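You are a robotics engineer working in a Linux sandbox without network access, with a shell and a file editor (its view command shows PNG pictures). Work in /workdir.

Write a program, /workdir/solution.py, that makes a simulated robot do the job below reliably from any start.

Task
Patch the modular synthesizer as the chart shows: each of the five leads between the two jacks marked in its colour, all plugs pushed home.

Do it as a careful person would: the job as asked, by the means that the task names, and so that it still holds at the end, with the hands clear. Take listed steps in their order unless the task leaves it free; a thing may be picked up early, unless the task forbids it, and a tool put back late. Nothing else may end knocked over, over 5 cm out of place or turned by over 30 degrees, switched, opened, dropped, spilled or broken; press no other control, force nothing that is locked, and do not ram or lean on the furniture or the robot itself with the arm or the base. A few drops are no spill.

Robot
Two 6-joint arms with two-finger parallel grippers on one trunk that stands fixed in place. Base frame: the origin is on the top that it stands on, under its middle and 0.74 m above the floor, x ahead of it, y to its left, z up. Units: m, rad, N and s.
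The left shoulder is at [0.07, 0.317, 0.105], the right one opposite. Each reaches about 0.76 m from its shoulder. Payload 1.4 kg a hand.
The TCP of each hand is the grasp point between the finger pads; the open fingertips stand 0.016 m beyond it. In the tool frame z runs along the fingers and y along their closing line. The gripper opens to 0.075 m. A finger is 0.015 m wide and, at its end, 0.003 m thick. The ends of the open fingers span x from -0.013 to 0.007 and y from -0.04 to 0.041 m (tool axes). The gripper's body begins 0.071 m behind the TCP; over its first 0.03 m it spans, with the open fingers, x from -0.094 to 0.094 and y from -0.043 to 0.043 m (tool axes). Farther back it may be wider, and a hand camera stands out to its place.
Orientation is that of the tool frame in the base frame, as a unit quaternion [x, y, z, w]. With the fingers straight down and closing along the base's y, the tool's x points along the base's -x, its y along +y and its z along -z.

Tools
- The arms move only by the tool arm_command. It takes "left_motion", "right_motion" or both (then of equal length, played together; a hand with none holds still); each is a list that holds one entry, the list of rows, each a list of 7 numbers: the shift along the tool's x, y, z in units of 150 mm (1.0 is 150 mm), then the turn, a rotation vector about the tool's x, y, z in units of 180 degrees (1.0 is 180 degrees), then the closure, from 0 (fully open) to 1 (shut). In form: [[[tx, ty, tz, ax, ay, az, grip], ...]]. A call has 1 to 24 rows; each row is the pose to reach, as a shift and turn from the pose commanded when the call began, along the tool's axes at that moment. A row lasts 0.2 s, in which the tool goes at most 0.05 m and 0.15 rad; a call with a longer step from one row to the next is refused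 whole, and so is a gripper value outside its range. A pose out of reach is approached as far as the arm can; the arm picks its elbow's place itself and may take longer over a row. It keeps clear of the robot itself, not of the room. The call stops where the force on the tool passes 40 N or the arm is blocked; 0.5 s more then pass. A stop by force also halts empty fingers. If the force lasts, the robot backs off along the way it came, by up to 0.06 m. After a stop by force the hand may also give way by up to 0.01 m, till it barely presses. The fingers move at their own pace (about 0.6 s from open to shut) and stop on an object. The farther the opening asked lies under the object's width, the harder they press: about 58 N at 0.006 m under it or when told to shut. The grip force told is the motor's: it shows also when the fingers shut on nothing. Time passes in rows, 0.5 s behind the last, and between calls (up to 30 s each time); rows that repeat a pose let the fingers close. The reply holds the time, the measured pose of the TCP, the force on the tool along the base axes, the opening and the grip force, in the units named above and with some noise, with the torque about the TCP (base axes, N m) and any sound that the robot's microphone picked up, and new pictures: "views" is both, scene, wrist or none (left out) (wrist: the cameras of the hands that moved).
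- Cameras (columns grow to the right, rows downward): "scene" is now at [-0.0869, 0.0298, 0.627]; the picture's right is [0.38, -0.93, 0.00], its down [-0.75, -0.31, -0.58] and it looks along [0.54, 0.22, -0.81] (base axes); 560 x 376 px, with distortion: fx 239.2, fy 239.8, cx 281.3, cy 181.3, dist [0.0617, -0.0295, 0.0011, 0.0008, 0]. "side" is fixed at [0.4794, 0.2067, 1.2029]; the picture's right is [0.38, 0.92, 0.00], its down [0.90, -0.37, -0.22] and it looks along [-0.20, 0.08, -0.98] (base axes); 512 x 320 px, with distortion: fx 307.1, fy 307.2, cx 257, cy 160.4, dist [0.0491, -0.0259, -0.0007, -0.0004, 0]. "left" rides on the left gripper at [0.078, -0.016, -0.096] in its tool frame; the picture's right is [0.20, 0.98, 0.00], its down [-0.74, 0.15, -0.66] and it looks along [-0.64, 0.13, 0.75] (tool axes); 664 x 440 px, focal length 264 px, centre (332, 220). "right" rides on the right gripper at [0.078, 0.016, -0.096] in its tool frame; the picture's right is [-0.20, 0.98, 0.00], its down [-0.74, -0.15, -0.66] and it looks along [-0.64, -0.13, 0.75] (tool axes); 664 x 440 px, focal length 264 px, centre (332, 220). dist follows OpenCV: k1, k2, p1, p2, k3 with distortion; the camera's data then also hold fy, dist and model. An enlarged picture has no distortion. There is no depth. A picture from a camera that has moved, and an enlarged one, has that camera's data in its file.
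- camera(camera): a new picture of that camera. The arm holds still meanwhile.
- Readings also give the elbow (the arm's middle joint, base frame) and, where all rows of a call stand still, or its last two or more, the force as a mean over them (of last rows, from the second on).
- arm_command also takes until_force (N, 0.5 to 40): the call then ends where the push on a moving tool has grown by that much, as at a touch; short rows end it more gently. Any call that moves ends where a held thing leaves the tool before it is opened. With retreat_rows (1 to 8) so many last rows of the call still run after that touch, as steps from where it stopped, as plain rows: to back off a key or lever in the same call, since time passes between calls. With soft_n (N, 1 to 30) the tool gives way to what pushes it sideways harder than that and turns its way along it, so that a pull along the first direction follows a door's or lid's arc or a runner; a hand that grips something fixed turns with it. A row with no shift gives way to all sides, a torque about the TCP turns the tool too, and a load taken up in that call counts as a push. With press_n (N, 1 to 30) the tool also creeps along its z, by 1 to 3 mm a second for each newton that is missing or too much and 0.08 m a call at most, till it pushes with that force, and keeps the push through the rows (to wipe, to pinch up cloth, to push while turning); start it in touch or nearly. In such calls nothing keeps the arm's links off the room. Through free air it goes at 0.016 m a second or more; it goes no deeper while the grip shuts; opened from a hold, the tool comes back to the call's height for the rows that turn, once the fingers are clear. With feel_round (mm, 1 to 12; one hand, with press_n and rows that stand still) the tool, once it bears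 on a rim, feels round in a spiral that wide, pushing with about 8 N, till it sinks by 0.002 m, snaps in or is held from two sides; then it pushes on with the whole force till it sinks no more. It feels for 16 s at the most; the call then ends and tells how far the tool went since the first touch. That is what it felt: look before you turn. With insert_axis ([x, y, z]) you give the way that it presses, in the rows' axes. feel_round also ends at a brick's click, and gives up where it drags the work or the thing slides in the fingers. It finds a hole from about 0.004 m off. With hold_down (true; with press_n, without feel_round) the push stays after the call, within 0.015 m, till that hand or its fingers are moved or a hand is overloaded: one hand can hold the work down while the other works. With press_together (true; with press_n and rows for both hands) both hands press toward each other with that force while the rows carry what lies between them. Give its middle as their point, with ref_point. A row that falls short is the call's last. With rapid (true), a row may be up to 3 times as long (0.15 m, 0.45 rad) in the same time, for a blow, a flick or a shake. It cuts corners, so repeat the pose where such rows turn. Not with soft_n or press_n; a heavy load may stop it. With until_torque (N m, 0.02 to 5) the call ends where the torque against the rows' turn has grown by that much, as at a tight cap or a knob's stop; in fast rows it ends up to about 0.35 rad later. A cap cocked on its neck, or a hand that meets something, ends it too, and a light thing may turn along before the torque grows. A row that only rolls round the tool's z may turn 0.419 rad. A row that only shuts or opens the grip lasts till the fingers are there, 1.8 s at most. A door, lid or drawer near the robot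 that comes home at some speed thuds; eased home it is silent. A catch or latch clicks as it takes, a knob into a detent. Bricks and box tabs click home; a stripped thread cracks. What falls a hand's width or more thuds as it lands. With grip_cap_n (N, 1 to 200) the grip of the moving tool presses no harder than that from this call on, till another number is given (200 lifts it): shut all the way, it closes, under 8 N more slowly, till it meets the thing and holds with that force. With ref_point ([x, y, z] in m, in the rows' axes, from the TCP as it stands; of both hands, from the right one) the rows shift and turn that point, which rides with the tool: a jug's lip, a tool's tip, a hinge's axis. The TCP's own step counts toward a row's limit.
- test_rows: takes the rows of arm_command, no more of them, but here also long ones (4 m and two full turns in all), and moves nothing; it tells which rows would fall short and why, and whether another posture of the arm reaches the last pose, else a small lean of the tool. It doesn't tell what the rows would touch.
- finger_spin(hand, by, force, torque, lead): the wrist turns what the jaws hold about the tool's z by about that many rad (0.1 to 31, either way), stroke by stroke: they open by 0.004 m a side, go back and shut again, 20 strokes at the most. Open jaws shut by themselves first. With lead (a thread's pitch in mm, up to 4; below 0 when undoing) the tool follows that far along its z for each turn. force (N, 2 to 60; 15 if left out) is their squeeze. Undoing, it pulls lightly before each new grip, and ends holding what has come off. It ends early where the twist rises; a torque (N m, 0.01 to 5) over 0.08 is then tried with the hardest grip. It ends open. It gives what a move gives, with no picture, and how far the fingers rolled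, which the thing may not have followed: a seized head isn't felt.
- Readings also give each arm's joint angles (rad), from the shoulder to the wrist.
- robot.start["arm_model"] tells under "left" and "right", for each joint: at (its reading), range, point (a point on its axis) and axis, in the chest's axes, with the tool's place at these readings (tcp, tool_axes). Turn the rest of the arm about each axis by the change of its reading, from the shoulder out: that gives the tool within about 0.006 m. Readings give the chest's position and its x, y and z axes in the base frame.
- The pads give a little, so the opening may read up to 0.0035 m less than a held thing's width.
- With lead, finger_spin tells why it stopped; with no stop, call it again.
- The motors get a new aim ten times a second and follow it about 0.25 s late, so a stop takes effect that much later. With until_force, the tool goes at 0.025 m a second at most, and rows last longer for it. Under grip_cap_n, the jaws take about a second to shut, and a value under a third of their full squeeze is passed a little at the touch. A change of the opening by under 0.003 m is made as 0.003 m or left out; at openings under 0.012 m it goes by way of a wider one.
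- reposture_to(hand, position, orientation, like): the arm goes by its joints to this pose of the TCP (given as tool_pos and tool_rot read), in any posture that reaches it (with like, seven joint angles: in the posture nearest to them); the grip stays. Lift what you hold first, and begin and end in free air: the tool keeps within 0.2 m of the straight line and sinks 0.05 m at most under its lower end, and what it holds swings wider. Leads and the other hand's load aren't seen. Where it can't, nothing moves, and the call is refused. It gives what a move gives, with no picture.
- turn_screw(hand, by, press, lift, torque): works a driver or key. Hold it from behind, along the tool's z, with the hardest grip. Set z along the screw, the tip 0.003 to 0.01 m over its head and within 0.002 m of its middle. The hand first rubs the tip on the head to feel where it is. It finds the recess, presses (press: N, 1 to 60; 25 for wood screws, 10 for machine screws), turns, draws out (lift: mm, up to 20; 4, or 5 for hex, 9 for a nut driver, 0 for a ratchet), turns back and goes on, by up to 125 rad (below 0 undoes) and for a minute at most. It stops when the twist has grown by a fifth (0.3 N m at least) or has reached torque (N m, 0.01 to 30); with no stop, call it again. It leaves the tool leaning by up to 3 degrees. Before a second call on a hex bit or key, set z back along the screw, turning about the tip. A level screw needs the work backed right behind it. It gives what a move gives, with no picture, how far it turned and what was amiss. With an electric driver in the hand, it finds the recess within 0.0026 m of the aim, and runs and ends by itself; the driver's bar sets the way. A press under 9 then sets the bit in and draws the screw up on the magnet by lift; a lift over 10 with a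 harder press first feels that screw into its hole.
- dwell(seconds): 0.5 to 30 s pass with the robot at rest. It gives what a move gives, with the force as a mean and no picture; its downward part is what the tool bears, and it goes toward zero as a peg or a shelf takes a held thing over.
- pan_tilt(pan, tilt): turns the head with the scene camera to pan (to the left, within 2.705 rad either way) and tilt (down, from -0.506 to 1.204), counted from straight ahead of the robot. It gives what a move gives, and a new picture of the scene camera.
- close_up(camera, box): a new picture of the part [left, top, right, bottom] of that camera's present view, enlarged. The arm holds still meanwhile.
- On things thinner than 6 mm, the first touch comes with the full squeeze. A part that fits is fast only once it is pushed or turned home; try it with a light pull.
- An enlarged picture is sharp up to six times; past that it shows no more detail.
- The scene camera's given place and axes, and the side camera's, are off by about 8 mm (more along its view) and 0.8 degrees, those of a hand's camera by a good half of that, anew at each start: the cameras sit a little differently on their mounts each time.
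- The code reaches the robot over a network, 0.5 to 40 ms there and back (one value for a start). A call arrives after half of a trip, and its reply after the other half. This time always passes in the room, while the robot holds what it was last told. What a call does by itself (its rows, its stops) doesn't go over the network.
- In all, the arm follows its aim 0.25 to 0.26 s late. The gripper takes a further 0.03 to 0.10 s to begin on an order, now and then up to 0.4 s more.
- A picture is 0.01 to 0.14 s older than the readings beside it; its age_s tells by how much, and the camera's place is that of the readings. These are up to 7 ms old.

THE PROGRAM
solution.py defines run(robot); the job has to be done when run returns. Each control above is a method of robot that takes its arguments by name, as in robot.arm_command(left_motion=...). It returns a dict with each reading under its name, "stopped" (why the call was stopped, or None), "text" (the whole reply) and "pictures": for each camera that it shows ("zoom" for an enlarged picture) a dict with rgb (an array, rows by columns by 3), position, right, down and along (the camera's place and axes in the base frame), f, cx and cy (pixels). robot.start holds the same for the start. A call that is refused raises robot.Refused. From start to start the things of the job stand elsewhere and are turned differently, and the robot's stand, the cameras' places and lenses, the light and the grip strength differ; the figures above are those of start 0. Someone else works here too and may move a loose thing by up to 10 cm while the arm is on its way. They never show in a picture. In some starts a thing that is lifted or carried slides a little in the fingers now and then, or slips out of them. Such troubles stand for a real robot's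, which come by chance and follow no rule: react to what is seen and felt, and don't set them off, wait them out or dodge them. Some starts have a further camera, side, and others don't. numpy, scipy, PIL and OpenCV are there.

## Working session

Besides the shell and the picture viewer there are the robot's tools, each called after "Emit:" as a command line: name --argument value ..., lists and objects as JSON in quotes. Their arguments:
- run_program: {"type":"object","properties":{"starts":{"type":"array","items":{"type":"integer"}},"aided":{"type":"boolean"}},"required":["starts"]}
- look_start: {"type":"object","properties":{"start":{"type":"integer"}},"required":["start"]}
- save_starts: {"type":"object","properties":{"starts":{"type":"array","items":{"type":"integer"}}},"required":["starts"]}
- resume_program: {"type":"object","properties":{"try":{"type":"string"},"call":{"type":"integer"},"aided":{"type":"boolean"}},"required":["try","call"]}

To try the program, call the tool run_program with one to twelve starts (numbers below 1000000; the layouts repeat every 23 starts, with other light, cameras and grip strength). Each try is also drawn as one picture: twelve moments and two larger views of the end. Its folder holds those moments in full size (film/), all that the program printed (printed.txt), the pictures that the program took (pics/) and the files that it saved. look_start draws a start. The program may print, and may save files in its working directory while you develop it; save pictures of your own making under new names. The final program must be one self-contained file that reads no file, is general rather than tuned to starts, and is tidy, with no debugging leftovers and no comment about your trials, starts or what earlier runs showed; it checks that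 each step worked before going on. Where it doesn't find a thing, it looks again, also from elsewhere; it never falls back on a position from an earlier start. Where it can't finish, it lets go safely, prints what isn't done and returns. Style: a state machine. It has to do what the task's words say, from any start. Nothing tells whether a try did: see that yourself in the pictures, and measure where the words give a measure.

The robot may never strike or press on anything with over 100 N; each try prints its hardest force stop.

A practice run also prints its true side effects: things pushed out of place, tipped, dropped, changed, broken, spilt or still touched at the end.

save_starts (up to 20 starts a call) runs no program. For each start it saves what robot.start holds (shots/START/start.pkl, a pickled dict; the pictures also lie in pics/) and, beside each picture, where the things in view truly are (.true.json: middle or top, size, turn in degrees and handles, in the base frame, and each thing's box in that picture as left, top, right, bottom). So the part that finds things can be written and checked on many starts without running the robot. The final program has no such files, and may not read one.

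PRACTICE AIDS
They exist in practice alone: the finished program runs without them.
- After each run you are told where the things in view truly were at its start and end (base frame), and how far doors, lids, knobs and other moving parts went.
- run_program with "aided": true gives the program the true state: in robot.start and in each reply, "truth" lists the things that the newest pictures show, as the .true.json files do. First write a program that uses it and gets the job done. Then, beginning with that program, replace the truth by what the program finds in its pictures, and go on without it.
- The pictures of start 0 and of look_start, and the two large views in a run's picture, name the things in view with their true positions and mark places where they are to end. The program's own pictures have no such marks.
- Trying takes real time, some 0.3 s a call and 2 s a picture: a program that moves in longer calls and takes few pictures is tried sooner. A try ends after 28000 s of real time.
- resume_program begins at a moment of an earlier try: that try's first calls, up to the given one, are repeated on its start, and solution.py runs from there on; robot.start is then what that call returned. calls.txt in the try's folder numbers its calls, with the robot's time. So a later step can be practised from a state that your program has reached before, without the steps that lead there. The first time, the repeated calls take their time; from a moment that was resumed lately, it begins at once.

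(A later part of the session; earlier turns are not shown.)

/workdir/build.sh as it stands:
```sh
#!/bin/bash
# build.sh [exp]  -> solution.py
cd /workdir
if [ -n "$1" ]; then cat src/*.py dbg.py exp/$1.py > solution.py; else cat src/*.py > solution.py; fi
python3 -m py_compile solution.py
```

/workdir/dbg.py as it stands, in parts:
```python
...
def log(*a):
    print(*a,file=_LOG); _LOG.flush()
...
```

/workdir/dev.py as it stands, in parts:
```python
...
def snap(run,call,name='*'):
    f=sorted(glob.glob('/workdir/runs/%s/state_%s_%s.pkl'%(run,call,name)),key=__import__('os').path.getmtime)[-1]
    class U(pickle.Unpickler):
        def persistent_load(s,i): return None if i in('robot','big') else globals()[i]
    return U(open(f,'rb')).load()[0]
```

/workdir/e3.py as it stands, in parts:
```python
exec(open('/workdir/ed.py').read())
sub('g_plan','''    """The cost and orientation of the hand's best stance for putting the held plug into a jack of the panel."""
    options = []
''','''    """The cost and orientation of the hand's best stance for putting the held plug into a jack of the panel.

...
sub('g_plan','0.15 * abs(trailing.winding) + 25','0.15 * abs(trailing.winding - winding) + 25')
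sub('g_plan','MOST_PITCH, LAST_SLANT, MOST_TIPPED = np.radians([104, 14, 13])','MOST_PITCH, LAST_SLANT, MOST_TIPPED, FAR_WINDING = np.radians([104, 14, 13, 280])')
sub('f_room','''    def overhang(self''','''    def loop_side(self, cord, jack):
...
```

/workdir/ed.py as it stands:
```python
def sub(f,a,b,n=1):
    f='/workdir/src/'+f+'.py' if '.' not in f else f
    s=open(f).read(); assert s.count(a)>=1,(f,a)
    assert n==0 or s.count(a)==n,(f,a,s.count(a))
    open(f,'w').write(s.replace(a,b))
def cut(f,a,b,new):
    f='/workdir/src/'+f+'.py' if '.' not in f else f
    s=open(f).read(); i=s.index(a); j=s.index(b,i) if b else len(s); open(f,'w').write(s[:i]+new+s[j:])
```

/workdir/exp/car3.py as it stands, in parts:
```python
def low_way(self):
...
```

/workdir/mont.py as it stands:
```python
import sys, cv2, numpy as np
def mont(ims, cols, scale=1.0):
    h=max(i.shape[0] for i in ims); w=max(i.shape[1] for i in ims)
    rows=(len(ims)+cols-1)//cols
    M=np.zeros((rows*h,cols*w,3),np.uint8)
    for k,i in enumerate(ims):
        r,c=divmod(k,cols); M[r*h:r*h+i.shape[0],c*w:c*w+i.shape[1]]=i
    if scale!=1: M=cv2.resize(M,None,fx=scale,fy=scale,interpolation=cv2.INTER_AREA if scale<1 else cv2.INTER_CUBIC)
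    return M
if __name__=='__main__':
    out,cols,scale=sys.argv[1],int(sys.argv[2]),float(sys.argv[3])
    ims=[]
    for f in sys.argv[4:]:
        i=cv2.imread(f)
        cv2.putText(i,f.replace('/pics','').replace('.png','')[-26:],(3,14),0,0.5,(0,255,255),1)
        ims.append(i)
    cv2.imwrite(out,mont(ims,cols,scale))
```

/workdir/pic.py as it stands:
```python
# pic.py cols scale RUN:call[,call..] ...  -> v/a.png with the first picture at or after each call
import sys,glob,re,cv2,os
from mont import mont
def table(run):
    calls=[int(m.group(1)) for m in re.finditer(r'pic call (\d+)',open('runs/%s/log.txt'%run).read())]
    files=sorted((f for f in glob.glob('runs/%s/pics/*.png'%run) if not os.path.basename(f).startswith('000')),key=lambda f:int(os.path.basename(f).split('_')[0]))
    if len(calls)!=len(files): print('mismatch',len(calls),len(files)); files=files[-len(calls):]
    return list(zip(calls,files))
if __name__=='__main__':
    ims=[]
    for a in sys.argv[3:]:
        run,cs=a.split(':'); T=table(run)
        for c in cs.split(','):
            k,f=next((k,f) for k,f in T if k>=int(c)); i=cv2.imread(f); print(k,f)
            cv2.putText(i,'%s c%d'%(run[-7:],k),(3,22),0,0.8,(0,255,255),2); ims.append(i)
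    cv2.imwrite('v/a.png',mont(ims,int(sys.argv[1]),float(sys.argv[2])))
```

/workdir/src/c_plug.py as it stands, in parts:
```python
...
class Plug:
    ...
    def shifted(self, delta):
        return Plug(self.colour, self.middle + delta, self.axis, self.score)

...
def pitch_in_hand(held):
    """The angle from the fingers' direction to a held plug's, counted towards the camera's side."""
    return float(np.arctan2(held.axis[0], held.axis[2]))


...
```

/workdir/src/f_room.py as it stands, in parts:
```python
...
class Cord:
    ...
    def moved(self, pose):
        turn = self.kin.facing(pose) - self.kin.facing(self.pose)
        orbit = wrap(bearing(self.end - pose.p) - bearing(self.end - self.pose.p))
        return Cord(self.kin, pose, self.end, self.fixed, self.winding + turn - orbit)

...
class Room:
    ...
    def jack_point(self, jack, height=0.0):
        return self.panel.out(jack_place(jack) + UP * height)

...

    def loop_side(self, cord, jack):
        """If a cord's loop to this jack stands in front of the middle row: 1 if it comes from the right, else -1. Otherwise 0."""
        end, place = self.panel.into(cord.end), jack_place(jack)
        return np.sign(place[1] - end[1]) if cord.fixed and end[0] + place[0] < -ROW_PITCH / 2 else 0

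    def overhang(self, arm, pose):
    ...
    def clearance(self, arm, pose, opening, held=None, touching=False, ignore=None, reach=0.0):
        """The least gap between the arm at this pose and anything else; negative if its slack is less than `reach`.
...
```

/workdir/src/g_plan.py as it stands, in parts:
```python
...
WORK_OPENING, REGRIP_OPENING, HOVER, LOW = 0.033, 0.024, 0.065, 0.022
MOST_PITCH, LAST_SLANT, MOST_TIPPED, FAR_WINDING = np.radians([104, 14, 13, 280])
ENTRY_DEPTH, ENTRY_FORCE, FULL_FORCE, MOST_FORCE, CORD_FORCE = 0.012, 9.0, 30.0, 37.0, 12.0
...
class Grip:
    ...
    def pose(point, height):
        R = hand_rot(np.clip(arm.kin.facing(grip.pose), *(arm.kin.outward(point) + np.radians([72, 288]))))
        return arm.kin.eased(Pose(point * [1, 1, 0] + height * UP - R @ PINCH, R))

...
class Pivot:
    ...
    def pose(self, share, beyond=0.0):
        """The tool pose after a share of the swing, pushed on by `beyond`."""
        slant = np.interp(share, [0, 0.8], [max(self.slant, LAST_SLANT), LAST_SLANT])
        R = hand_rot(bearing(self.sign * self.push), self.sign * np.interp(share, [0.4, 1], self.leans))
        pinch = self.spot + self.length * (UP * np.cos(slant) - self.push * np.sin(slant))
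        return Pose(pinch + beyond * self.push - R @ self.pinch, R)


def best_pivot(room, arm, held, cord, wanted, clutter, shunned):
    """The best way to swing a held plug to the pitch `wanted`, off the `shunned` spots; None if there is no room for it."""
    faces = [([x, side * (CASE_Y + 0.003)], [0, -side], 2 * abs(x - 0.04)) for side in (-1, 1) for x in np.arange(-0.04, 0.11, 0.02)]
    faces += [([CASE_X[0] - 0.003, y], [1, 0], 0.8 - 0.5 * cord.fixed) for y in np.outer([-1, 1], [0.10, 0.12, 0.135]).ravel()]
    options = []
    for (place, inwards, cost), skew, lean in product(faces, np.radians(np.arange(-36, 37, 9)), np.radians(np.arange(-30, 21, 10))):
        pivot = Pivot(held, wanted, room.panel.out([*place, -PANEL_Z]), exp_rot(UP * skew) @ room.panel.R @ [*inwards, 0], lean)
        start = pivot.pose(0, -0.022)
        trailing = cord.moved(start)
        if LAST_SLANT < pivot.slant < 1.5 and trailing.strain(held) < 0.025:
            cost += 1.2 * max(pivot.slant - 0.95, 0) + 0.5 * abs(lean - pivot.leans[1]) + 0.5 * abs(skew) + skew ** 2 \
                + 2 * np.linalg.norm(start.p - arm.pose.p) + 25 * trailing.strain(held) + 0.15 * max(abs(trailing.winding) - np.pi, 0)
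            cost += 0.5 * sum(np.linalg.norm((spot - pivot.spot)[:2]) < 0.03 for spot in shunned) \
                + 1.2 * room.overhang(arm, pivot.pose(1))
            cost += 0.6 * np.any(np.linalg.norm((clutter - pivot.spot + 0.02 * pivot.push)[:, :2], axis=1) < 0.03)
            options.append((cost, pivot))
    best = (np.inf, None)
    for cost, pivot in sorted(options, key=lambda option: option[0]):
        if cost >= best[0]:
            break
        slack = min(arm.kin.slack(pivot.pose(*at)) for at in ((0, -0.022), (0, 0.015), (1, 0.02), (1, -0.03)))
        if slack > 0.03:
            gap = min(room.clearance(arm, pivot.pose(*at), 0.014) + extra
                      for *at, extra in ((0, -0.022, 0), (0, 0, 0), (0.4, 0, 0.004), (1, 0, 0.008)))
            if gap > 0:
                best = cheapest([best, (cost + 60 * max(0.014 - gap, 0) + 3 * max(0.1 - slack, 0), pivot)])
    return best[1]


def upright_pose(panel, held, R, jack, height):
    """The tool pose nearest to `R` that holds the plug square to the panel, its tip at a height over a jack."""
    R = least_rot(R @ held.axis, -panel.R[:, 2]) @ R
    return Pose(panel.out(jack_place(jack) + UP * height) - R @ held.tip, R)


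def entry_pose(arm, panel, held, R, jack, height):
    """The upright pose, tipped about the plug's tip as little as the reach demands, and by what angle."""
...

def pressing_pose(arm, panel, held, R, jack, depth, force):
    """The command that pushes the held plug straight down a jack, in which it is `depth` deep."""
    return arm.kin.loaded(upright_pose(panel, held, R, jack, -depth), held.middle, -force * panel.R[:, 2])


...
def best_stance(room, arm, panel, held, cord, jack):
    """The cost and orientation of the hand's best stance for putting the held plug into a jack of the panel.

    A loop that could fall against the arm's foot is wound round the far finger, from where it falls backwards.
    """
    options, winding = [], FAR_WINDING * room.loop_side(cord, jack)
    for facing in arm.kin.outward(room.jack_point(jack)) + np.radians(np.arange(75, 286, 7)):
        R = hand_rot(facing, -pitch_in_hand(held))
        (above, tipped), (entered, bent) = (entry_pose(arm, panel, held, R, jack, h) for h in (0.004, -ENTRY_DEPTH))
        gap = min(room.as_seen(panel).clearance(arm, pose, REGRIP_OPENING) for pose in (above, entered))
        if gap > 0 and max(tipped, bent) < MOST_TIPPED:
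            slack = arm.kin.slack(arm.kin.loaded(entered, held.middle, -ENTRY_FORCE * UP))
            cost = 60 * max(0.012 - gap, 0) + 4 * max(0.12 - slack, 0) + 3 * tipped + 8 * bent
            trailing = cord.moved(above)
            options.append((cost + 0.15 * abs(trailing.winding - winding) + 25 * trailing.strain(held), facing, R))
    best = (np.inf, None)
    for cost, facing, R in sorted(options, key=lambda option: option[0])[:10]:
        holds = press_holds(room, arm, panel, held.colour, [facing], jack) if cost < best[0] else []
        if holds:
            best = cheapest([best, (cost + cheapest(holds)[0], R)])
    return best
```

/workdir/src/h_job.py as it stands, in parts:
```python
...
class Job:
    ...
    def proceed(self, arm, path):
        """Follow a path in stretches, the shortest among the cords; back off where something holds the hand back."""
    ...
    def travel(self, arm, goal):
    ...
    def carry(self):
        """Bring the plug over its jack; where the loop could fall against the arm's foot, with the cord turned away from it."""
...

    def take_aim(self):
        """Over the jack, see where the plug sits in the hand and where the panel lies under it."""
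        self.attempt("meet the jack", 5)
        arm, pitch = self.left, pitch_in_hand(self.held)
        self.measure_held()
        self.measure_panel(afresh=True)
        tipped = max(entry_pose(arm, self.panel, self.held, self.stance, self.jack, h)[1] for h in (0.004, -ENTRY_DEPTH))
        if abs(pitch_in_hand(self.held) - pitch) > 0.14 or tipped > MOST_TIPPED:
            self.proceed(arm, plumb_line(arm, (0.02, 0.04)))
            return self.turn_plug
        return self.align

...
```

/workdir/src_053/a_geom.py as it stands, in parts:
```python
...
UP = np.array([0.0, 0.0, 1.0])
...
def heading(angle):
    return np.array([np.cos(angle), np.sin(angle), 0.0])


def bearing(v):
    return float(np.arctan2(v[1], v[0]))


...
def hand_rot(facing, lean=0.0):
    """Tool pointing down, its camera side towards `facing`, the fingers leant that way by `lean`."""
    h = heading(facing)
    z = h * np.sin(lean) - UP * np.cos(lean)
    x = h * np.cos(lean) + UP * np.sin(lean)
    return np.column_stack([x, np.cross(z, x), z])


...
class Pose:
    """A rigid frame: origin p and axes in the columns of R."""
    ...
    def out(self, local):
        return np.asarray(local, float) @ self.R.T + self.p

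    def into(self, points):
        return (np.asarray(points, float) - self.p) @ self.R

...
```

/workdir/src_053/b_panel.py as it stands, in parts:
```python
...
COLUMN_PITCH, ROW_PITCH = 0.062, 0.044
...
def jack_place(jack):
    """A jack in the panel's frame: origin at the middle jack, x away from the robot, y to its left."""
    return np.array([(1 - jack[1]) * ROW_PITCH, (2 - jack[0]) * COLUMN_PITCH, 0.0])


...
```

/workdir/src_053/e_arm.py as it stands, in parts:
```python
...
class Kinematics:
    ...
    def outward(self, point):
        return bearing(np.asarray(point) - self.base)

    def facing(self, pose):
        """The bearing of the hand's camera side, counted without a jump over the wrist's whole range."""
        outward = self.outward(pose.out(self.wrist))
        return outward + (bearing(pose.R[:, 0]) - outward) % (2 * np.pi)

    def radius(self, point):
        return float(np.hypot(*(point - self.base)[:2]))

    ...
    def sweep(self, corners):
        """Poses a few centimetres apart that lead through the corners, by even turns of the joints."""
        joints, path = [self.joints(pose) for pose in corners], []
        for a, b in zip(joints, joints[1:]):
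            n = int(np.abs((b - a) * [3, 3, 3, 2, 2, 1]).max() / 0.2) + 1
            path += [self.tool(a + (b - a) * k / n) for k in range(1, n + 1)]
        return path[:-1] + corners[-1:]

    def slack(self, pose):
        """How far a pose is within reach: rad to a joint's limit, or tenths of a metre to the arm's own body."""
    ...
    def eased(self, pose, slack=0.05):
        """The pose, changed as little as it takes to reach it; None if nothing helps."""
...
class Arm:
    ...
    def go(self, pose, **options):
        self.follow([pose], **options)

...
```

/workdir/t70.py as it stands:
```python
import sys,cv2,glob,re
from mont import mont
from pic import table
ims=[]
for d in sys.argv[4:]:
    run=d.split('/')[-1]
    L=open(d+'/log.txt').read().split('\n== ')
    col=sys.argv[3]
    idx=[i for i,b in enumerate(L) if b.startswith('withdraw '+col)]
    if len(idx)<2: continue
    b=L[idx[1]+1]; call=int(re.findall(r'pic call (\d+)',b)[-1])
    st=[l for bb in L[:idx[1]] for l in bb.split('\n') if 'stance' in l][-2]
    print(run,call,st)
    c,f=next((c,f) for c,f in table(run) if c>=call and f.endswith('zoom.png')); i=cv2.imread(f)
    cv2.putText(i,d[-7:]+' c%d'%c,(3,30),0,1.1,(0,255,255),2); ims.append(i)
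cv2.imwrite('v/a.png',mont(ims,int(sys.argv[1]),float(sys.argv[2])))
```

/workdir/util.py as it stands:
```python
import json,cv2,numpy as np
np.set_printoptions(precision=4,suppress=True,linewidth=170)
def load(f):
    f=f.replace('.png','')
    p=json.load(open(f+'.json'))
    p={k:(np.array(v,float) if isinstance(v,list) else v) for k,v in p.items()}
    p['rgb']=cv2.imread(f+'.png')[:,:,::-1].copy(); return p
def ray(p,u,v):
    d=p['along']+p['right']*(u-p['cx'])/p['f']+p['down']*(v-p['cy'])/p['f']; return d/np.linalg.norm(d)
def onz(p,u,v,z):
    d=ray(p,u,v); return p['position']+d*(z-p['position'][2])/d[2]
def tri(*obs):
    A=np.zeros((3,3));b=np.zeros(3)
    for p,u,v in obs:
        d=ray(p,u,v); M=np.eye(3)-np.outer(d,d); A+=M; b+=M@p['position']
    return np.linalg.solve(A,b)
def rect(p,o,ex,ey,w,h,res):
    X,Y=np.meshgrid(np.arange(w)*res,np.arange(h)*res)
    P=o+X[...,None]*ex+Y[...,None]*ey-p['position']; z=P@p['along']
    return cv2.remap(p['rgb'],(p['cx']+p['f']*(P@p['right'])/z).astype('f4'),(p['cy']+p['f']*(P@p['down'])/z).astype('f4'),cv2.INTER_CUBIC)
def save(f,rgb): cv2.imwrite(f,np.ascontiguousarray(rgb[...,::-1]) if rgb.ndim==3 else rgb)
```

View /workdir/v/a.png

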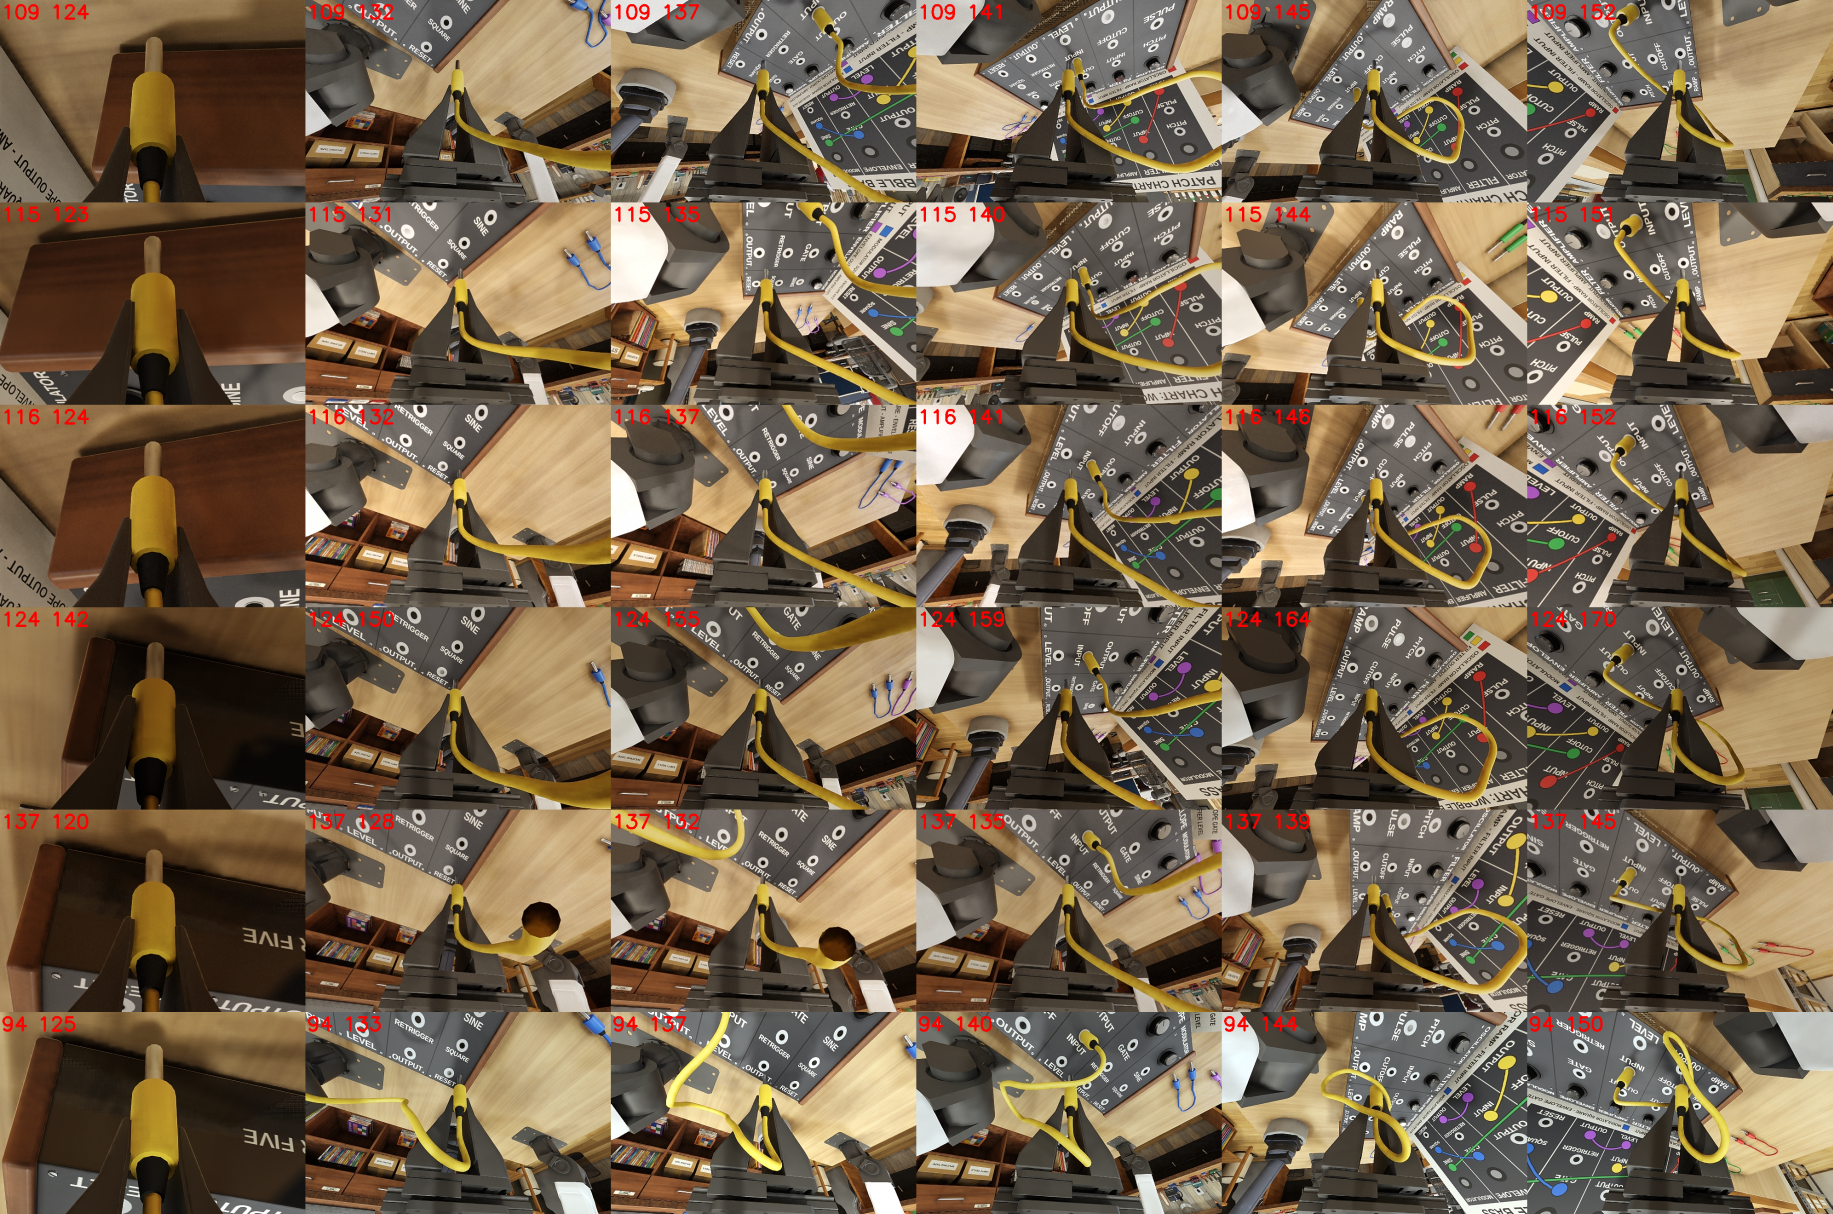

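```bash
cd /workdir && cat > t88.py <<'E'
from dev import *
import re
for d in sys.argv[1:]:
    run=d[5:]; L=open(d+'/log.txt').read().split('\n== ')
    job=None
    for i,b in enumerate(L):
        if b.startswith('carry yellow'):
            j=snap(run,b.split()[3],'carry')
            if j.cord.fixed: job=j; break
    if job is None: print(run,'none'); continue
    arm,room=job.left,job.room; kin=arm.kin
    piv=[l for bb in L[:i] for l in bb.split('\n') if 'pivot (' in l][-1]
    tk=[b for b in L[:i] if b.startswith('choose_jack')][-1]
    jt=snap(run,tk.split()[3],'choose_jack')
    p=room.panel.into(arm.aim.p)
    print(run,'r%.3f'%kin.radius(room.jack_point((1,2))),'at',p.round(2),'facing %d (rel %d)'%(np.degrees(kin.facing(arm.aim)),np.degrees(kin.facing(arm.aim)-kin.outward(arm.aim.p))),'to seated %d'%np.degrees(bearing(job.cord.end-arm.aim.p)),'w0 %d'%np.degrees(job.cord.winding),'pitch at take %d w%d f%d'%(np.degrees(pitch_in_hand(jt.held)),np.degrees(jt.cord.winding),np.degrees(kin.facing(jt.left.aim))),re.findall(r"'push', (-?\d+)",piv),'stance %d'%np.degrees(bearing(job.stance[:,0])%(2*np.pi)))
E
python3 t88.py runs/059_* runs/054_* runs/048_*
```

```text
059_start109 r0.143 at [ 0.09 -0.2   0.03] facing 247 (rel 285) to seated 109 w0 135 pitch at take -51 w25 f140 ['67'] stance 240
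059_start115 r0.131 at [ 0.04 -0.2   0.02] facing 241 (rel 286) to seated 100 w0 144 pitch at take -65 w7 f121 ['61'] stance 239
059_start116 r0.122 at [ 0.07 -0.19  0.02] facing 237 (rel 285) to seated 103 w0 131 pitch at take -65 w24 f139 ['57'] stance 227
059_start124 r0.112 at [-0.1  -0.13  0.02] facing 183 (rel 254) to seated 55 w0 131 pitch at take -78 w5 f105 ['3'] stance 227
059_start126 r0.103 at [-0.1  -0.13  0.02] facing 185 (rel 255) to seated 59 w0 130 pitch at take -68 w22 f133 ['5'] stance 223
059_start130 r0.124 at [-0.11 -0.13  0.02] facing 181 (rel 251) to seated 52 w0 130 pitch at take -84 w62 f149 ['1'] stance 229
059_start137 r0.123 at [-0.1  -0.12  0.02] facing 178 (rel 254) to seated 46 w0 135 pitch at take -79 w43 f153 ['-1'] stance 199
059_start94 r0.115 at [-0.1  -0.12  0.02] facing 179 (rel 256) to seated 47 w0 127 pitch at take -75 w24 f98 ['0'] stance 198
054_start115 r0.131 at [ 0.04 -0.2   0.02] facing 241 (rel 285) to seated 100 w0 136 pitch at take -64 w14 f135 ['61'] stance 155
054_start116 r0.122 at [ 0.07 -0.2   0.02] facing 237 (rel 286) to seated 102 w0 139 pitch at take -72 w24 f132 ['57'] stance 143
054_start122 r0.099 at [-0.11 -0.1   0.02] facing 179 (rel 262) to seated 41 w0 134 pitch at take -67 w-29 f45 ['0'] stance 186
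054_start124 r0.112 at [-0.11 -0.13  0.02] facing 183 (rel 254) to seated 55 w0 131 pitch at take -79 w3 f102 ['3'] stance 227
054_start126 r0.103 at [-0.1  -0.13  0.02] facing 185 (rel 255) to seated 58 w0 122 pitch at take -60 w32 f148 ['5'] stance 224
054_start127 r0.113 at [-0.11 -0.13  0.02] facing 178 (rel 257) to seated 48 w0 134 pitch at take -73 w-14 f59 ['-1'] stance 199
054_start130 r0.122 at [-0.1  -0.13  0.02] facing 181 (rel 250) to seated 53 w0 118 pitch at take -77 w-89 f7 ['1'] stance 139
054_start131 r0.114 at [-0.11 -0.13  0.02] facing 179 (rel 255) to seated 50 w0 125 pitch at take -74 w-8 f89 ['0'] stance 222
054_start133 r0.119 at [-0.11 -0.13  0.01] facing 178 (rel 253) to seated 49 w0 125 pitch at take -72 w-41 f33 ['-1'] stance 226
054_start135 r0.098 at [-0.11 -0.13  0.02] facing 183 (rel 261) to seated 55 w0 133 pitch at take -70 w48 f166 ['3'] stance 196
054_start136 r0.110 at [-0.11 -0.13  0.02] facing 180 (rel 256) to seated 51 w0 133 pitch at take -68 w-19 f65 ['0'] stance 230
054_start137 r0.123 at [-0.1  -0.12  0.02] facing 178 (rel 254) to seated 47 w0 134 pitch at take -79 w39 f152 ['-1'] stance 108
048_start100 r0.143 at [ 0.07 -0.19  0.04] facing 244 (rel 281) to seated 110 w0 148 pitch at take -48 w35 f133 ['64'] stance 146
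048_start102 r0.101 at [-0.11 -0.13  0.02] facing 185 (rel 259) to seated 56 w0 148 pitch at take -59 w4 f102 ['5'] stance 206
048_start105 r0.125 at [-0.1  -0.13  0.01] facing 180 (rel 248) to seated 53 w0 139 pitch at take -66 w-25 f57 ['0'] stance 139
048_start106 r0.099 at [-0.11 -0.13  0.01] facing 183 (rel 259) to seated 55 w0 131 pitch at take -71 w-21 f74 ['3'] stance 229
048_start109 r0.143 at [ 0.05 -0.19  0.02] facing 238 (rel 281) to seated 99 w0 149 pitch at take -78 w11 f122 ['58'] stance 156
048_start111 r0.101 at [-0.11 -0.1   0.02] facing 184 (rel 264) to seated 45 w0 139 pitch at take -76 w-10 f75 ['4'] stance 185
048_start94 r0.116 at [-0.11 -0.12  0.02] facing 179 (rel 257) to seated 46 w0 134 pitch at take -72 w25 f99 ['0'] stance 107
048_start95 r0.123 at [-0.1  -0.12  0.02] facing 181 (rel 255) to seated 49 w0 136 pitch at take -89 w-25 f83 ['1'] stance 106
048_start96 r0.104 at [-0.11 -0.13  0.02] facing 183 (rel 259) to seated 55 w0 133 pitch at take -89 w-81 f20 ['3'] stance 203
048_start97 r0.122 at [-0.11 -0.13  0.01] facing 178 (rel 253) to seated 49 w0 132 pitch at take -76 w-14 f72 ['-1'] stance 237
048_start98 r0.107 at [-0.11 -0.13  0.02] facing 183 (rel 256) to seated 55 w0 132 pitch at take -83 w-44 f58 ['3'] stance 229
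048_start99 r0.103 at [-0.11 -0.1   0.02] facing 178 (rel 261) to seated 41 w0 138 pitch at take -67 w-33 f43 ['-1'] stance 185
```

```bash
cd /workdir && python3 t70.py 4 0.7 yellow runs/059_* ; cat exp/yel.py; cat exp/car2.py | head -30
```

```text
059_start109 181       stance (1, 2) r0.135 pitch4 0.04 -119
059_start115 180       stance (1, 2) r0.123 pitch2 0.04 -120
059_start116 182       stance (1, 2) r0.114 pitch2 0.01 -132
059_start124 204       stance (1, 2) r0.104 pitch0 0.08 -132
059_start126 301       stance (1, 2) r0.095 pitch-1 0.20 -136
059_start137 173       stance (1, 2) r0.115 pitch0 0.05 -160
059_start94 182       stance (1, 2) r0.107 pitch2 0.14 -161
def run(robot):
    job=Job(Spy(robot)); drive(job,job.survey,hook=peek,until=lambda j,n: len(j.home)>=2 and n=='lift_clear' or sum(j.hitches.values())>=4,calls=330)
    if len(job.home)==2:
        log('== tidy yellow call',_N[0]); snapshot(job,'tidy'); job.trace_cords(0.0)
WAY=[((-0.01,-0.14),0.055,270),((0.06,-0.04),0.055,275),((0.06,0.18),0.05,280),((-0.005,0.10),0.035,270)]
def carry(self):
    arm, room, kin = self.left, self.room, self.left.kin
    self.panel, height = room.panel, 0.06 if room.seated else 0.035
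    if self.cord.fixed and not self.tries["meet the jack"]:
        cs=[]
        for (x,y),h,f in WAY:
            tip=room.panel.out([x,y,h]); R=hand_rot(kin.outward(tip)+np.radians(f)); R=least_rot(R@self.held.axis,-UP)@R
            cs.append(kin.eased(Pose(tip-R@self.held.tip,R),0.03))
        self.travel(arm,cs[0]); arm.look()
        for c in cs[1:]:
            self.proceed(arm,kin.sweep([arm.aim,c])); log('      way','w%d'%np.degrees(self.cord.winding)); arm.look()
        self.stance=best_stance(room,arm,room.panel.shifted(-0.008*heading(kin.outward(room.jack_point(self.jack)))),self.held,self.cord,self.jack)[1]
        self.proceed(arm,kin.sweep([arm.aim,kin.eased(upright_pose(room.panel, self.held, self.stance, self.jack, 0.03), 0.03)]))
        log('      way','w%d'%np.degrees(self.cord.winding))
    else:
        self.travel(arm, arm.kin.eased(upright_pose(room.panel, self.held, self.stance, self.jack, height), 0.03))
    arm.go(entry_pose(arm, room.panel, self.held, self.stance, self.jack, 0.02)[0], step=0.015)
    return self.take_aim
Job.carry=carry
def run(robot):
    job=Job(Spy(robot)); drive(job,job.survey,hook=peek,until=lambda j,n: len(j.home)>=2 and n=='lift_clear' or sum(j.hitches.values())>=4,calls=300)
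```

View /workdir/v/a.png

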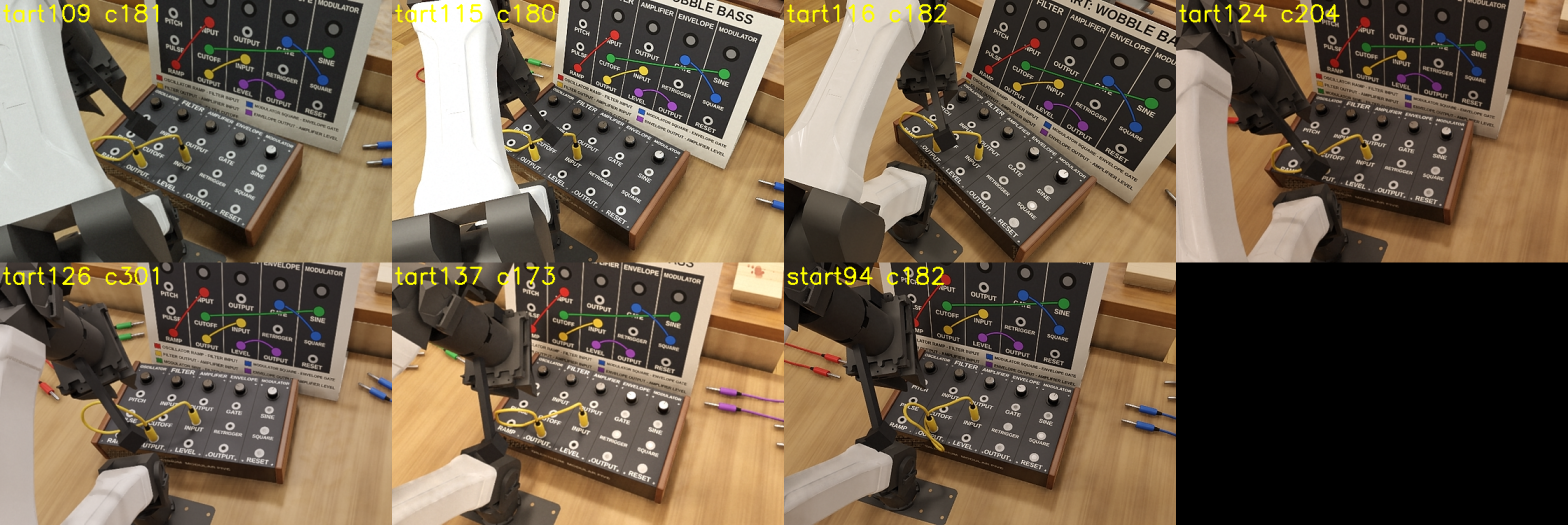

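```bash
cd /workdir
cat > /tmp/e.py <<'E'
exec(open('ed.py').read())
sub('g_plan','MOST_PITCH, LAST_SLANT, MOST_TIPPED, FAR_WINDING = np.radians([104, 14, 13, 280])','MOST_PITCH, LAST_SLANT, MOST_TIPPED = np.radians([104, 14, 13])')
sub('g_plan','''    """The cost and orientation of the hand's best stance for putting the held plug into a jack of the panel.

    A loop that could fall against the arm's foot is wound round the far finger, from where it falls backwards.
    """
    options, winding = [], FAR_WINDING * room.loop_side(cord, jack)
''','''    """The cost and orientation of the hand's best stance for putting the held plug into a jack of the panel."""
    options = []
''')
sub('g_plan','abs(trailing.winding - winding)','abs(trailing.winding)')
sub('g_plan','''def pressing_pose(''','''def low_way(room, arm, held, goal):
    """Poses that carry the held plug low along the front row to a goal, the hand turning evenly; None if there is no room."""
    kin, front = arm.kin, -ROW_PITCH - 0.006
    (_, first, rise), (_, last, height) = (room.panel.into(pose.out(held.tip)) for pose in (arm.aim, goal))
    corners = [arm.aim, kin.eased(arm.aim.shifted(UP * max(height - rise, 0)), 0.03)]
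    for share in (0.4, 0.6, 0.8):
        R = hand_rot(np.interp(share, [0, 1], [kin.facing(arm.aim), kin.facing(goal)]))
        tip = room.panel.out([front, np.interp(share, [0, 1], [first, last]), height])
        corners.append(kin.eased(Pose(tip - R @ held.tip, R), 0.03))
    path = all(corners) and kin.sweep(corners + [goal])
    return path if path and min(room.clearance(arm, pose, 0.014, held) for pose in path) > 0.004 else None


def pressing_pose(''')
E
python3 /tmp/e.py; cat > t89.py <<'E'
from dev import *
for d in sys.argv[1:]:
    run=d[5:]; L=open(d+'/log.txt').read().split('\n== ')
    for b in [b for b in L if b.startswith('carry yellow')]:
        job=snap(run,b.split()[3],'carry')
        if job.cord.fixed: break
    arm,room=job.left,job.room; kin=arm.kin
    panel=room.panel.shifted(-0.008*heading(kin.outward(room.jack_point(job.jack))))
    c,st=best_stance(room,arm,panel,job.held,job.cord,job.jack)
    goal=kin.eased(upright_pose(room.panel,job.held,st,job.jack,0.035),0.03)
    path=low_way(room,arm,job.held,goal)
    if not path: print(run,'NONE'); continue
    cord=job.cord; w=[]
    for p in path: cord=cord.moved(p); w.append(int(np.degrees(cord.winding)))
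    tips=np.array([room.panel.into(p.out(job.held.tip)) for p in path])
    print(run,'r%.3f'%kin.radius(room.jack_point(job.jack)),'stance %d'%np.degrees(kin.facing(goal)-kin.outward(goal.p)),len(path),'gap %.3f'%min(room.clearance(arm,p,0.014,job.held) for p in path),'slack %.3f'%min(kin.slack(p) for p in path),'w',min(w),max(w),w[-1],'tilt',max(int(np.degrees(np.arccos(-c.R[2,2]))) for c in path),'near seated %.3f'%np.hypot(*tips[:,:2].T).min(),'h %.3f'%tips[:,2].max())
E
python3 t89.py runs/059_* runs/054_* runs/048_*
```

```text
059_start109 r0.143 stance 118 26 gap 0.019 slack 0.035 w 130 216 216 tilt 18 near seated 0.034 h 0.047
059_start115 r0.131 stance 118 23 gap 0.022 slack 0.037 w 138 216 216 tilt 17 near seated 0.040 h 0.042
059_start116 r0.122 stance 125 22 gap 0.019 slack 0.030 w 126 202 202 tilt 16 near seated 0.041 h 0.042
059_start124 r0.112 stance 207 33 gap 0.019 slack 0.031 w 131 283 283 tilt 15 near seated 0.038 h 0.036
059_start126 r0.103 stance 206 32 gap 0.018 slack 0.035 w 129 280 280 tilt 14 near seated 0.038 h 0.036
059_start130 r0.124 stance 125 26 gap 0.023 slack 0.051 w 112 194 194 tilt 17 near seated 0.042 h 0.035
059_start137 r0.123 stance 125 21 gap 0.018 slack 0.039 w 107 167 167 tilt 17 near seated 0.046 h 0.036/workdir/t89.py:16: RuntimeWarning: invalid value encountered in arccos
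  print(run,'r%.3f'%kin.radius(room.jack_point(job.jack)),'stance %d'%np.degrees(kin.facing(goal)-kin.outward(goal.p)),len(path),'gap %.3f'%min(room.clearance(arm,p,0.014,job.held) for p in path),'slack %.3f'%min(kin.slack(p) for p in path),'w',min(w),max(w),w[-1],'tilt',max(int(np.degrees(np.arccos(-c.R[2,2]))) for c in path),'near seated %.3f'%np.hypot(*tips[:,:2].T).min(),'h %.3f'%tips[:,2].max())
Traceback (most recent call last):
  File "/workdir/t89.py", line 16, in <module>
    print(run,'r%.3f'%kin.radius(room.jack_point(job.jack)),'stance %d'%np.degrees(kin.facing(goal)-kin.outward(goal.p)),len(path),'gap %.3f'%min(room.clearance(arm,p,0.014,job.held) for p in path),'slack %.3f'%min(kin.slack(p) for p in path),'w',min(w),max(w),w[-1],'tilt',max(int(np.degrees(np.arccos(-c.R[2,2]))) for c in path),'near seated %.3f'%np.hypot(*tips[:,:2].T).min(),'h %.3f'%tips[:,2].max())
                                                                                                                                                                                                                                                                                  ~~~^^^^^^^^^^^^^^^^^^^^^^^^^^^^^^^^^^^^^^^^^^^^^^^^^^^^^
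  File "/workdir/t89.py", line 16, in <genexpr>
    print(run,'r%.3f'%kin.radius(room.jack_point(job.jack)),'stance %d'%np.degrees(kin.facing(goal)-kin.outward(goal.p)),len(path),'gap %.3f'%min(room.clearance(arm,p,0.014,job.held) for p in path),'slack %.3f'%min(kin.slack(p) for p in path),'w',min(w),max(w),w[-1],'tilt',max(int(np.degrees(np.arccos(-c.R[2,2]))) for c in path),'near seated %.3f'%np.hypot(*tips[:,:2].T).min(),'h %.3f'%tips[:,2].max())
                                                                                                                                                                                                                                                                                      ~~~^^^^^^^^^^^^^^^^^^^^^^^^^^^^^^^^^^
ValueError: cannot convert float NaN to integer
```

```bash
cd /workdir && cat > /tmp/e.py <<'E'
exec(open('ed.py').read())
sub('f_room','''    def loop_side(self, cord, jack):
        """If a cord's loop to this jack stands in front of the middle row: 1 if it comes from the right, else -1. Otherwise 0."""
        end, place = self.panel.into(cord.end), jack_place(jack)
        return np.sign(place[1] - end[1]) if cord.fixed and end[0] + place[0] < -ROW_PITCH / 2 else 0
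''','''    def loops_in_front(self, cord, jack):
        """Whether a cord's loop to this jack will stand in front of the middle row, near the left arm's foot."""
        return cord.fixed and self.panel.into(cord.end)[0] + jack_place(jack)[0] < -ROW_PITCH / 2
''')
cut('h_job','    def carry(self):','    def take_aim(self):','''    def carry(self):
        """Bring the plug over its jack.

        A loop in front is kept behind the hand, so that it falls away from the arm's foot: on a bare panel
        by a low way, among other cords by coming down with the cord turned backwards.
        """
        def over(jack, R, height):
            return arm.kin.eased(upright_pose(room.panel, self.held, R, jack, height), 0.03)

        arm, room, self.panel = self.left, self.room, self.room.panel
        in_front = room.loops_in_front(self.cord, self.jack) and not self.tries["meet the jack"]
        way = in_front and len(room.seated) == 1 and low_way(room, arm, self.held, over(self.jack, self.stance, 0.035))
        if way:
            self.proceed(arm, way)
        else:
            side = np.sign(room.panel.into(arm.pose.p)[1] - jack_place(self.jack)[1])
            for jack, facing in (((2 - 2 * side, 2), 75), (self.jack, 105)) if in_front else ():
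                self.travel(arm, over(jack, hand_rot(arm.kin.outward(room.jack_point(jack)) - side * np.radians(facing)), 0.06))
            self.travel(arm, over(self.jack, self.stance, 0.06 if room.seated else 0.035))
        arm.go(entry_pose(arm, room.panel, self.held, self.stance, self.jack, 0.02)[0], step=0.015)
        return self.take_aim

''')
sub('g_plan','''    kin, front = arm.kin, -ROW_PITCH - 0.006
''','''    if goal is None:
        return None
    kin, front = arm.kin, -ROW_PITCH - 0.006
''')
E
cat ed.py; python3 /tmp/e.py; sed -n 512,540p src/h_job.py; sed -i 's/np.arccos(-c.R\[2,2\])/np.arccos(min(1,-c.R[2,2]))/' t89.py; python3 t89.py runs/054_* runs/048_*
```

```text
def sub(f,a,b,n=1):
    f='/workdir/src/'+f+'.py' if '.' not in f else f
    s=open(f).read(); assert s.count(a)>=1,(f,a)
    assert n==0 or s.count(a)==n,(f,a,s.count(a))
    open(f,'w').write(s.replace(a,b))
def cut(f,a,b,new):
    f='/workdir/src/'+f+'.py' if '.' not in f else f
    s=open(f).read(); i=s.index(a); j=s.index(b,i) if b else len(s); open(f,'w').write(s[:i]+new+s[j:])

    def carry(self):
        """Bring the plug over its jack.

        A loop in front is kept behind the hand, so that it falls away from the arm's foot: on a bare panel
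        by a low way, among other cords by coming down with the cord turned backwards.
        """
        def over(jack, R, height):
            return arm.kin.eased(upright_pose(room.panel, self.held, R, jack, height), 0.03)

        arm, room, self.panel = self.left, self.room, self.room.panel
        in_front = room.loops_in_front(self.cord, self.jack) and not self.tries["meet the jack"]
        way = in_front and len(room.seated) == 1 and low_way(room, arm, self.held, over(self.jack, self.stance, 0.035))
        if way:
            self.proceed(arm, way)
        else:
            side = np.sign(room.panel.into(arm.pose.p)[1] - jack_place(self.jack)[1])
            for jack, facing in (((2 - 2 * side, 2), 75), (self.jack, 105)) if in_front else ():
                self.travel(arm, over(jack, hand_rot(arm.kin.outward(room.jack_point(jack)) - side * np.radians(facing)), 0.06))
            self.travel(arm, over(self.jack, self.stance, 0.06 if room.seated else 0.035))
        arm.go(entry_pose(arm, room.panel, self.held, self.stance, self.jack, 0.02)[0], step=0.015)
        return self.take_aim

    def take_aim(self):
        """Over the jack, see where the plug sits in the hand and where the panel lies under it."""
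        self.attempt("meet the jack", 5)
        arm, pitch = self.left, pitch_in_hand(self.held)
        self.measure_held()
        self.measure_panel(afresh=True)
054_start115 r0.131 stance 118 24 gap 0.022 slack 0.030 w 130 209 209 tilt 17 near seated 0.041 h 0.041
054_start116 r0.122 stance 124 24 gap 0.019 slack 0.037 w 134 209 209 tilt 16 near seated 0.040 h 0.043
054_start122 r0.099 stance 209 25 gap 0.023 slack 0.032 w 133 235 235 tilt 14 near seated 0.046 h 0.038
054_start124 r0.112 stance 207 33 gap 0.019 slack 0.037 w 131 283 283 tilt 15 near seated 0.036 h 0.037
054_start126 r0.103 stance 206 32 gap 0.018 slack 0.031 w 122 274 274 tilt 14 near seated 0.038 h 0.036
054_start127 r0.113 stance 207 28 gap 0.018 slack 0.033 w 133 262 262 tilt 15 near seated 0.045 h 0.036
054_start130 r0.122 stance 124 26 gap 0.020 slack 0.043 w 101 184 184 tilt 17 near seated 0.042 h 0.035
054_start131 r0.114 stance 207 34 gap 0.026 slack 0.030 w 125 274 274 tilt 15 near seated 0.038 h 0.036
054_start133 r0.119 stance 209 34 gap 0.021 slack 0.034 w 125 275 275 tilt 16 near seated 0.042 h 0.037
054_start135 NONE
054_start136 r0.110 stance 209 34 gap 0.021 slack 0.033 w 132 285 285 tilt 15 near seated 0.037 h 0.039
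054_start137 r0.123 stance 124 21 gap 0.018 slack 0.037 w 108 167 167 tilt 17 near seated 0.049 h 0.036
048_start100 r0.143 stance 120 18 gap 0.020 slack 0.035 w 134 210 210 tilt 19 near seated 0.039 h 0.038
048_start102 r0.101 stance 208 28 gap 0.011 slack 0.038 w 141 270 270 tilt 14 near seated 0.040 h 0.038
048_start105 r0.125 stance 122 27 gap 0.014 slack 0.035 w 119 197 197 tilt 17 near seated 0.049 h 0.035
048_start106 r0.099 stance 209 35 gap 0.018 slack 0.031 w 124 273 273 tilt 15 near seated 0.038 h 0.040
048_start109 r0.143 stance 116 26 gap 0.011 slack 0.039 w 139 219 219 tilt 19 near seated 0.039 h 0.042
048_start111 r0.101 stance 207 24 gap 0.011 slack 0.036 w 133 232 232 tilt 14 near seated 0.047 h 0.036
048_start94 r0.116 stance 125 21 gap 0.013 slack 0.030 w 99 157 157 tilt 16 near seated 0.049 h 0.035
048_start95 r0.123 stance 126 21 gap 0.006 slack 0.046 w 92 154 154 tilt 17 near seated 0.049 h 0.035
048_start96 r0.104 stance 206 28 gap 0.011 slack 0.038 w 124 258 258 tilt 14 near seated 0.039 h 0.036
048_start97 r0.122 stance 210 37 gap 0.014 slack 0.034 w 125 283 283 tilt 18 near seated 0.036 h 0.040
048_start98 r0.107 stance 207 35 gap 0.023 slack 0.035 w 123 279 279 tilt 15 near seated 0.039 h 0.036
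048_start99 r0.103 stance 207 26 gap 0.024 slack 0.035 w 131 237 237 tilt 14 near seated 0.045 h 0.037
```

```bash
cd /workdir && cat > t90.py <<'E'
from dev import *
run='054_start135'; L=open('runs/'+run+'/log.txt').read().split('\n== ')
for b in [b for b in L if b.startswith('carry yellow')]:
    job=snap(run,b.split()[3],'carry')
    if job.cord.fixed: break
arm,room=job.left,job.room; kin=arm.kin; held=job.held
panel=room.panel.shifted(-0.008*heading(kin.outward(room.jack_point(job.jack))))
c,st=best_stance(room,arm,panel,job.held,job.cord,job.jack)
goal=kin.eased(upright_pose(room.panel,job.held,st,job.jack,0.035),0.03)
front=-ROW_PITCH-0.006
(_, first, rise), (_, last, height) = (room.panel.into(pose.out(held.tip)) for pose in (arm.aim, goal))
corners = [arm.aim, kin.eased(arm.aim.shifted(UP * max(height - rise, 0)), 0.03)]
for share in (0.4, 0.6, 0.8):
    R = hand_rot(np.interp(share, [0, 1], [kin.facing(arm.aim), kin.facing(goal)]))
    tip = room.panel.out([front, np.interp(share, [0, 1], [first, last]), height])
    corners.append(kin.eased(Pose(tip - R @ held.tip, R), 0.03))
for p in kin.sweep(corners+[goal]): print(room.panel.into(p.out(held.tip)).round(3),p.R[:,2].round(2),'%d'%np.degrees(kin.facing(p)-kin.outward(p.p)),'%.3f %.3f'%(kin.slack(p),room.clearance(arm,p,0.014,held)))
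E
python3 t90.py
```

```text
[-0.093 -0.136 -0.026] [ 0.24  0.02 -0.97] 261 0.300 0.002
[-0.093 -0.137 -0.01 ] [ 0.24  0.02 -0.97] 261 0.238 0.001
[-0.093 -0.137  0.006] [ 0.24  0.02 -0.97] 261 0.176 0.001
[-0.093 -0.136  0.021] [ 0.24  0.02 -0.97] 261 0.115 0.002
[-0.093 -0.134  0.037] [ 0.24  0.02 -0.97] 261 0.053 0.003
[-0.086 -0.126  0.036] [ 0.22  0.02 -0.98] 259 0.051 0.011
[-0.079 -0.118  0.036] [ 0.19  0.03 -0.98] 257 0.050 0.020
[-0.074 -0.111  0.036] [ 0.17  0.03 -0.98] 255 0.049 0.030
[-0.068 -0.103  0.036] [ 0.15  0.03 -0.99] 253 0.047 0.031
[-0.064 -0.095  0.036] [ 0.13  0.02 -0.99] 252 0.046 0.031
[-0.06  -0.087  0.036] [ 0.11  0.02 -0.99] 250 0.045 0.031
[-0.056 -0.08   0.036] [ 0.09  0.01 -1.  ] 248 0.043 0.031
[-0.053 -0.073  0.036] [ 0.07 -0.01 -1.  ] 246 0.042 0.031
[-0.05  -0.066  0.036] [ 0.05 -0.02 -1.  ] 244 0.041 0.031
[-0.048 -0.059  0.037] [ 0.04 -0.04 -1.  ] 243 0.039 0.032
[-0.045 -0.047  0.038] [ 0.07 -0.05 -1.  ] 241 0.044 0.033
[-0.043 -0.035  0.038] [ 0.1  -0.07 -0.99] 239 0.049 0.033
[-0.042 -0.024  0.037] [ 0.13 -0.08 -0.99] 237 0.054 0.032
[-0.039 -0.014  0.038] [ 0.16 -0.09 -0.98] 235 0.053 0.031
[-0.037 -0.004  0.038] [ 0.19 -0.09 -0.98] 232 0.053 0.027
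[-0.035  0.005  0.038] [ 0.22 -0.09 -0.97] 230 0.053 0.026
[-0.034  0.015  0.038] [ 0.24 -0.08 -0.97] 227 0.053 0.027
[-0.032  0.024  0.038] [ 0.25 -0.07 -0.97] 223 0.051 0.030
[-0.03   0.033  0.038] [ 0.25 -0.06 -0.97] 219 0.048 0.033
[-0.028  0.042  0.037] [ 0.26 -0.04 -0.97] 215 0.046 0.032
[-0.027  0.051  0.037] [ 0.26 -0.03 -0.97] 211 0.043 0.032
[-0.027  0.06   0.037] [ 0.26 -0.01 -0.97] 207 0.041 0.032
```

```bash
cd /workdir && cat > /tmp/e.py <<'E'
exec(open('ed.py').read())
sub('g_plan','held) for pose in path) > 0.004 else None','held) for pose in path) > 0 else None')
E
python3 /tmp/e.py; python3 t89.py runs/054_start135; sed -i 's/calls=330/calls=260/' exp/yel.py; ./build.sh yel
```

```text
054_start135 r0.098 stance 207 27 gap 0.001 slack 0.039 w 133 255 255 tilt 15 near seated 0.036 h 0.038
```

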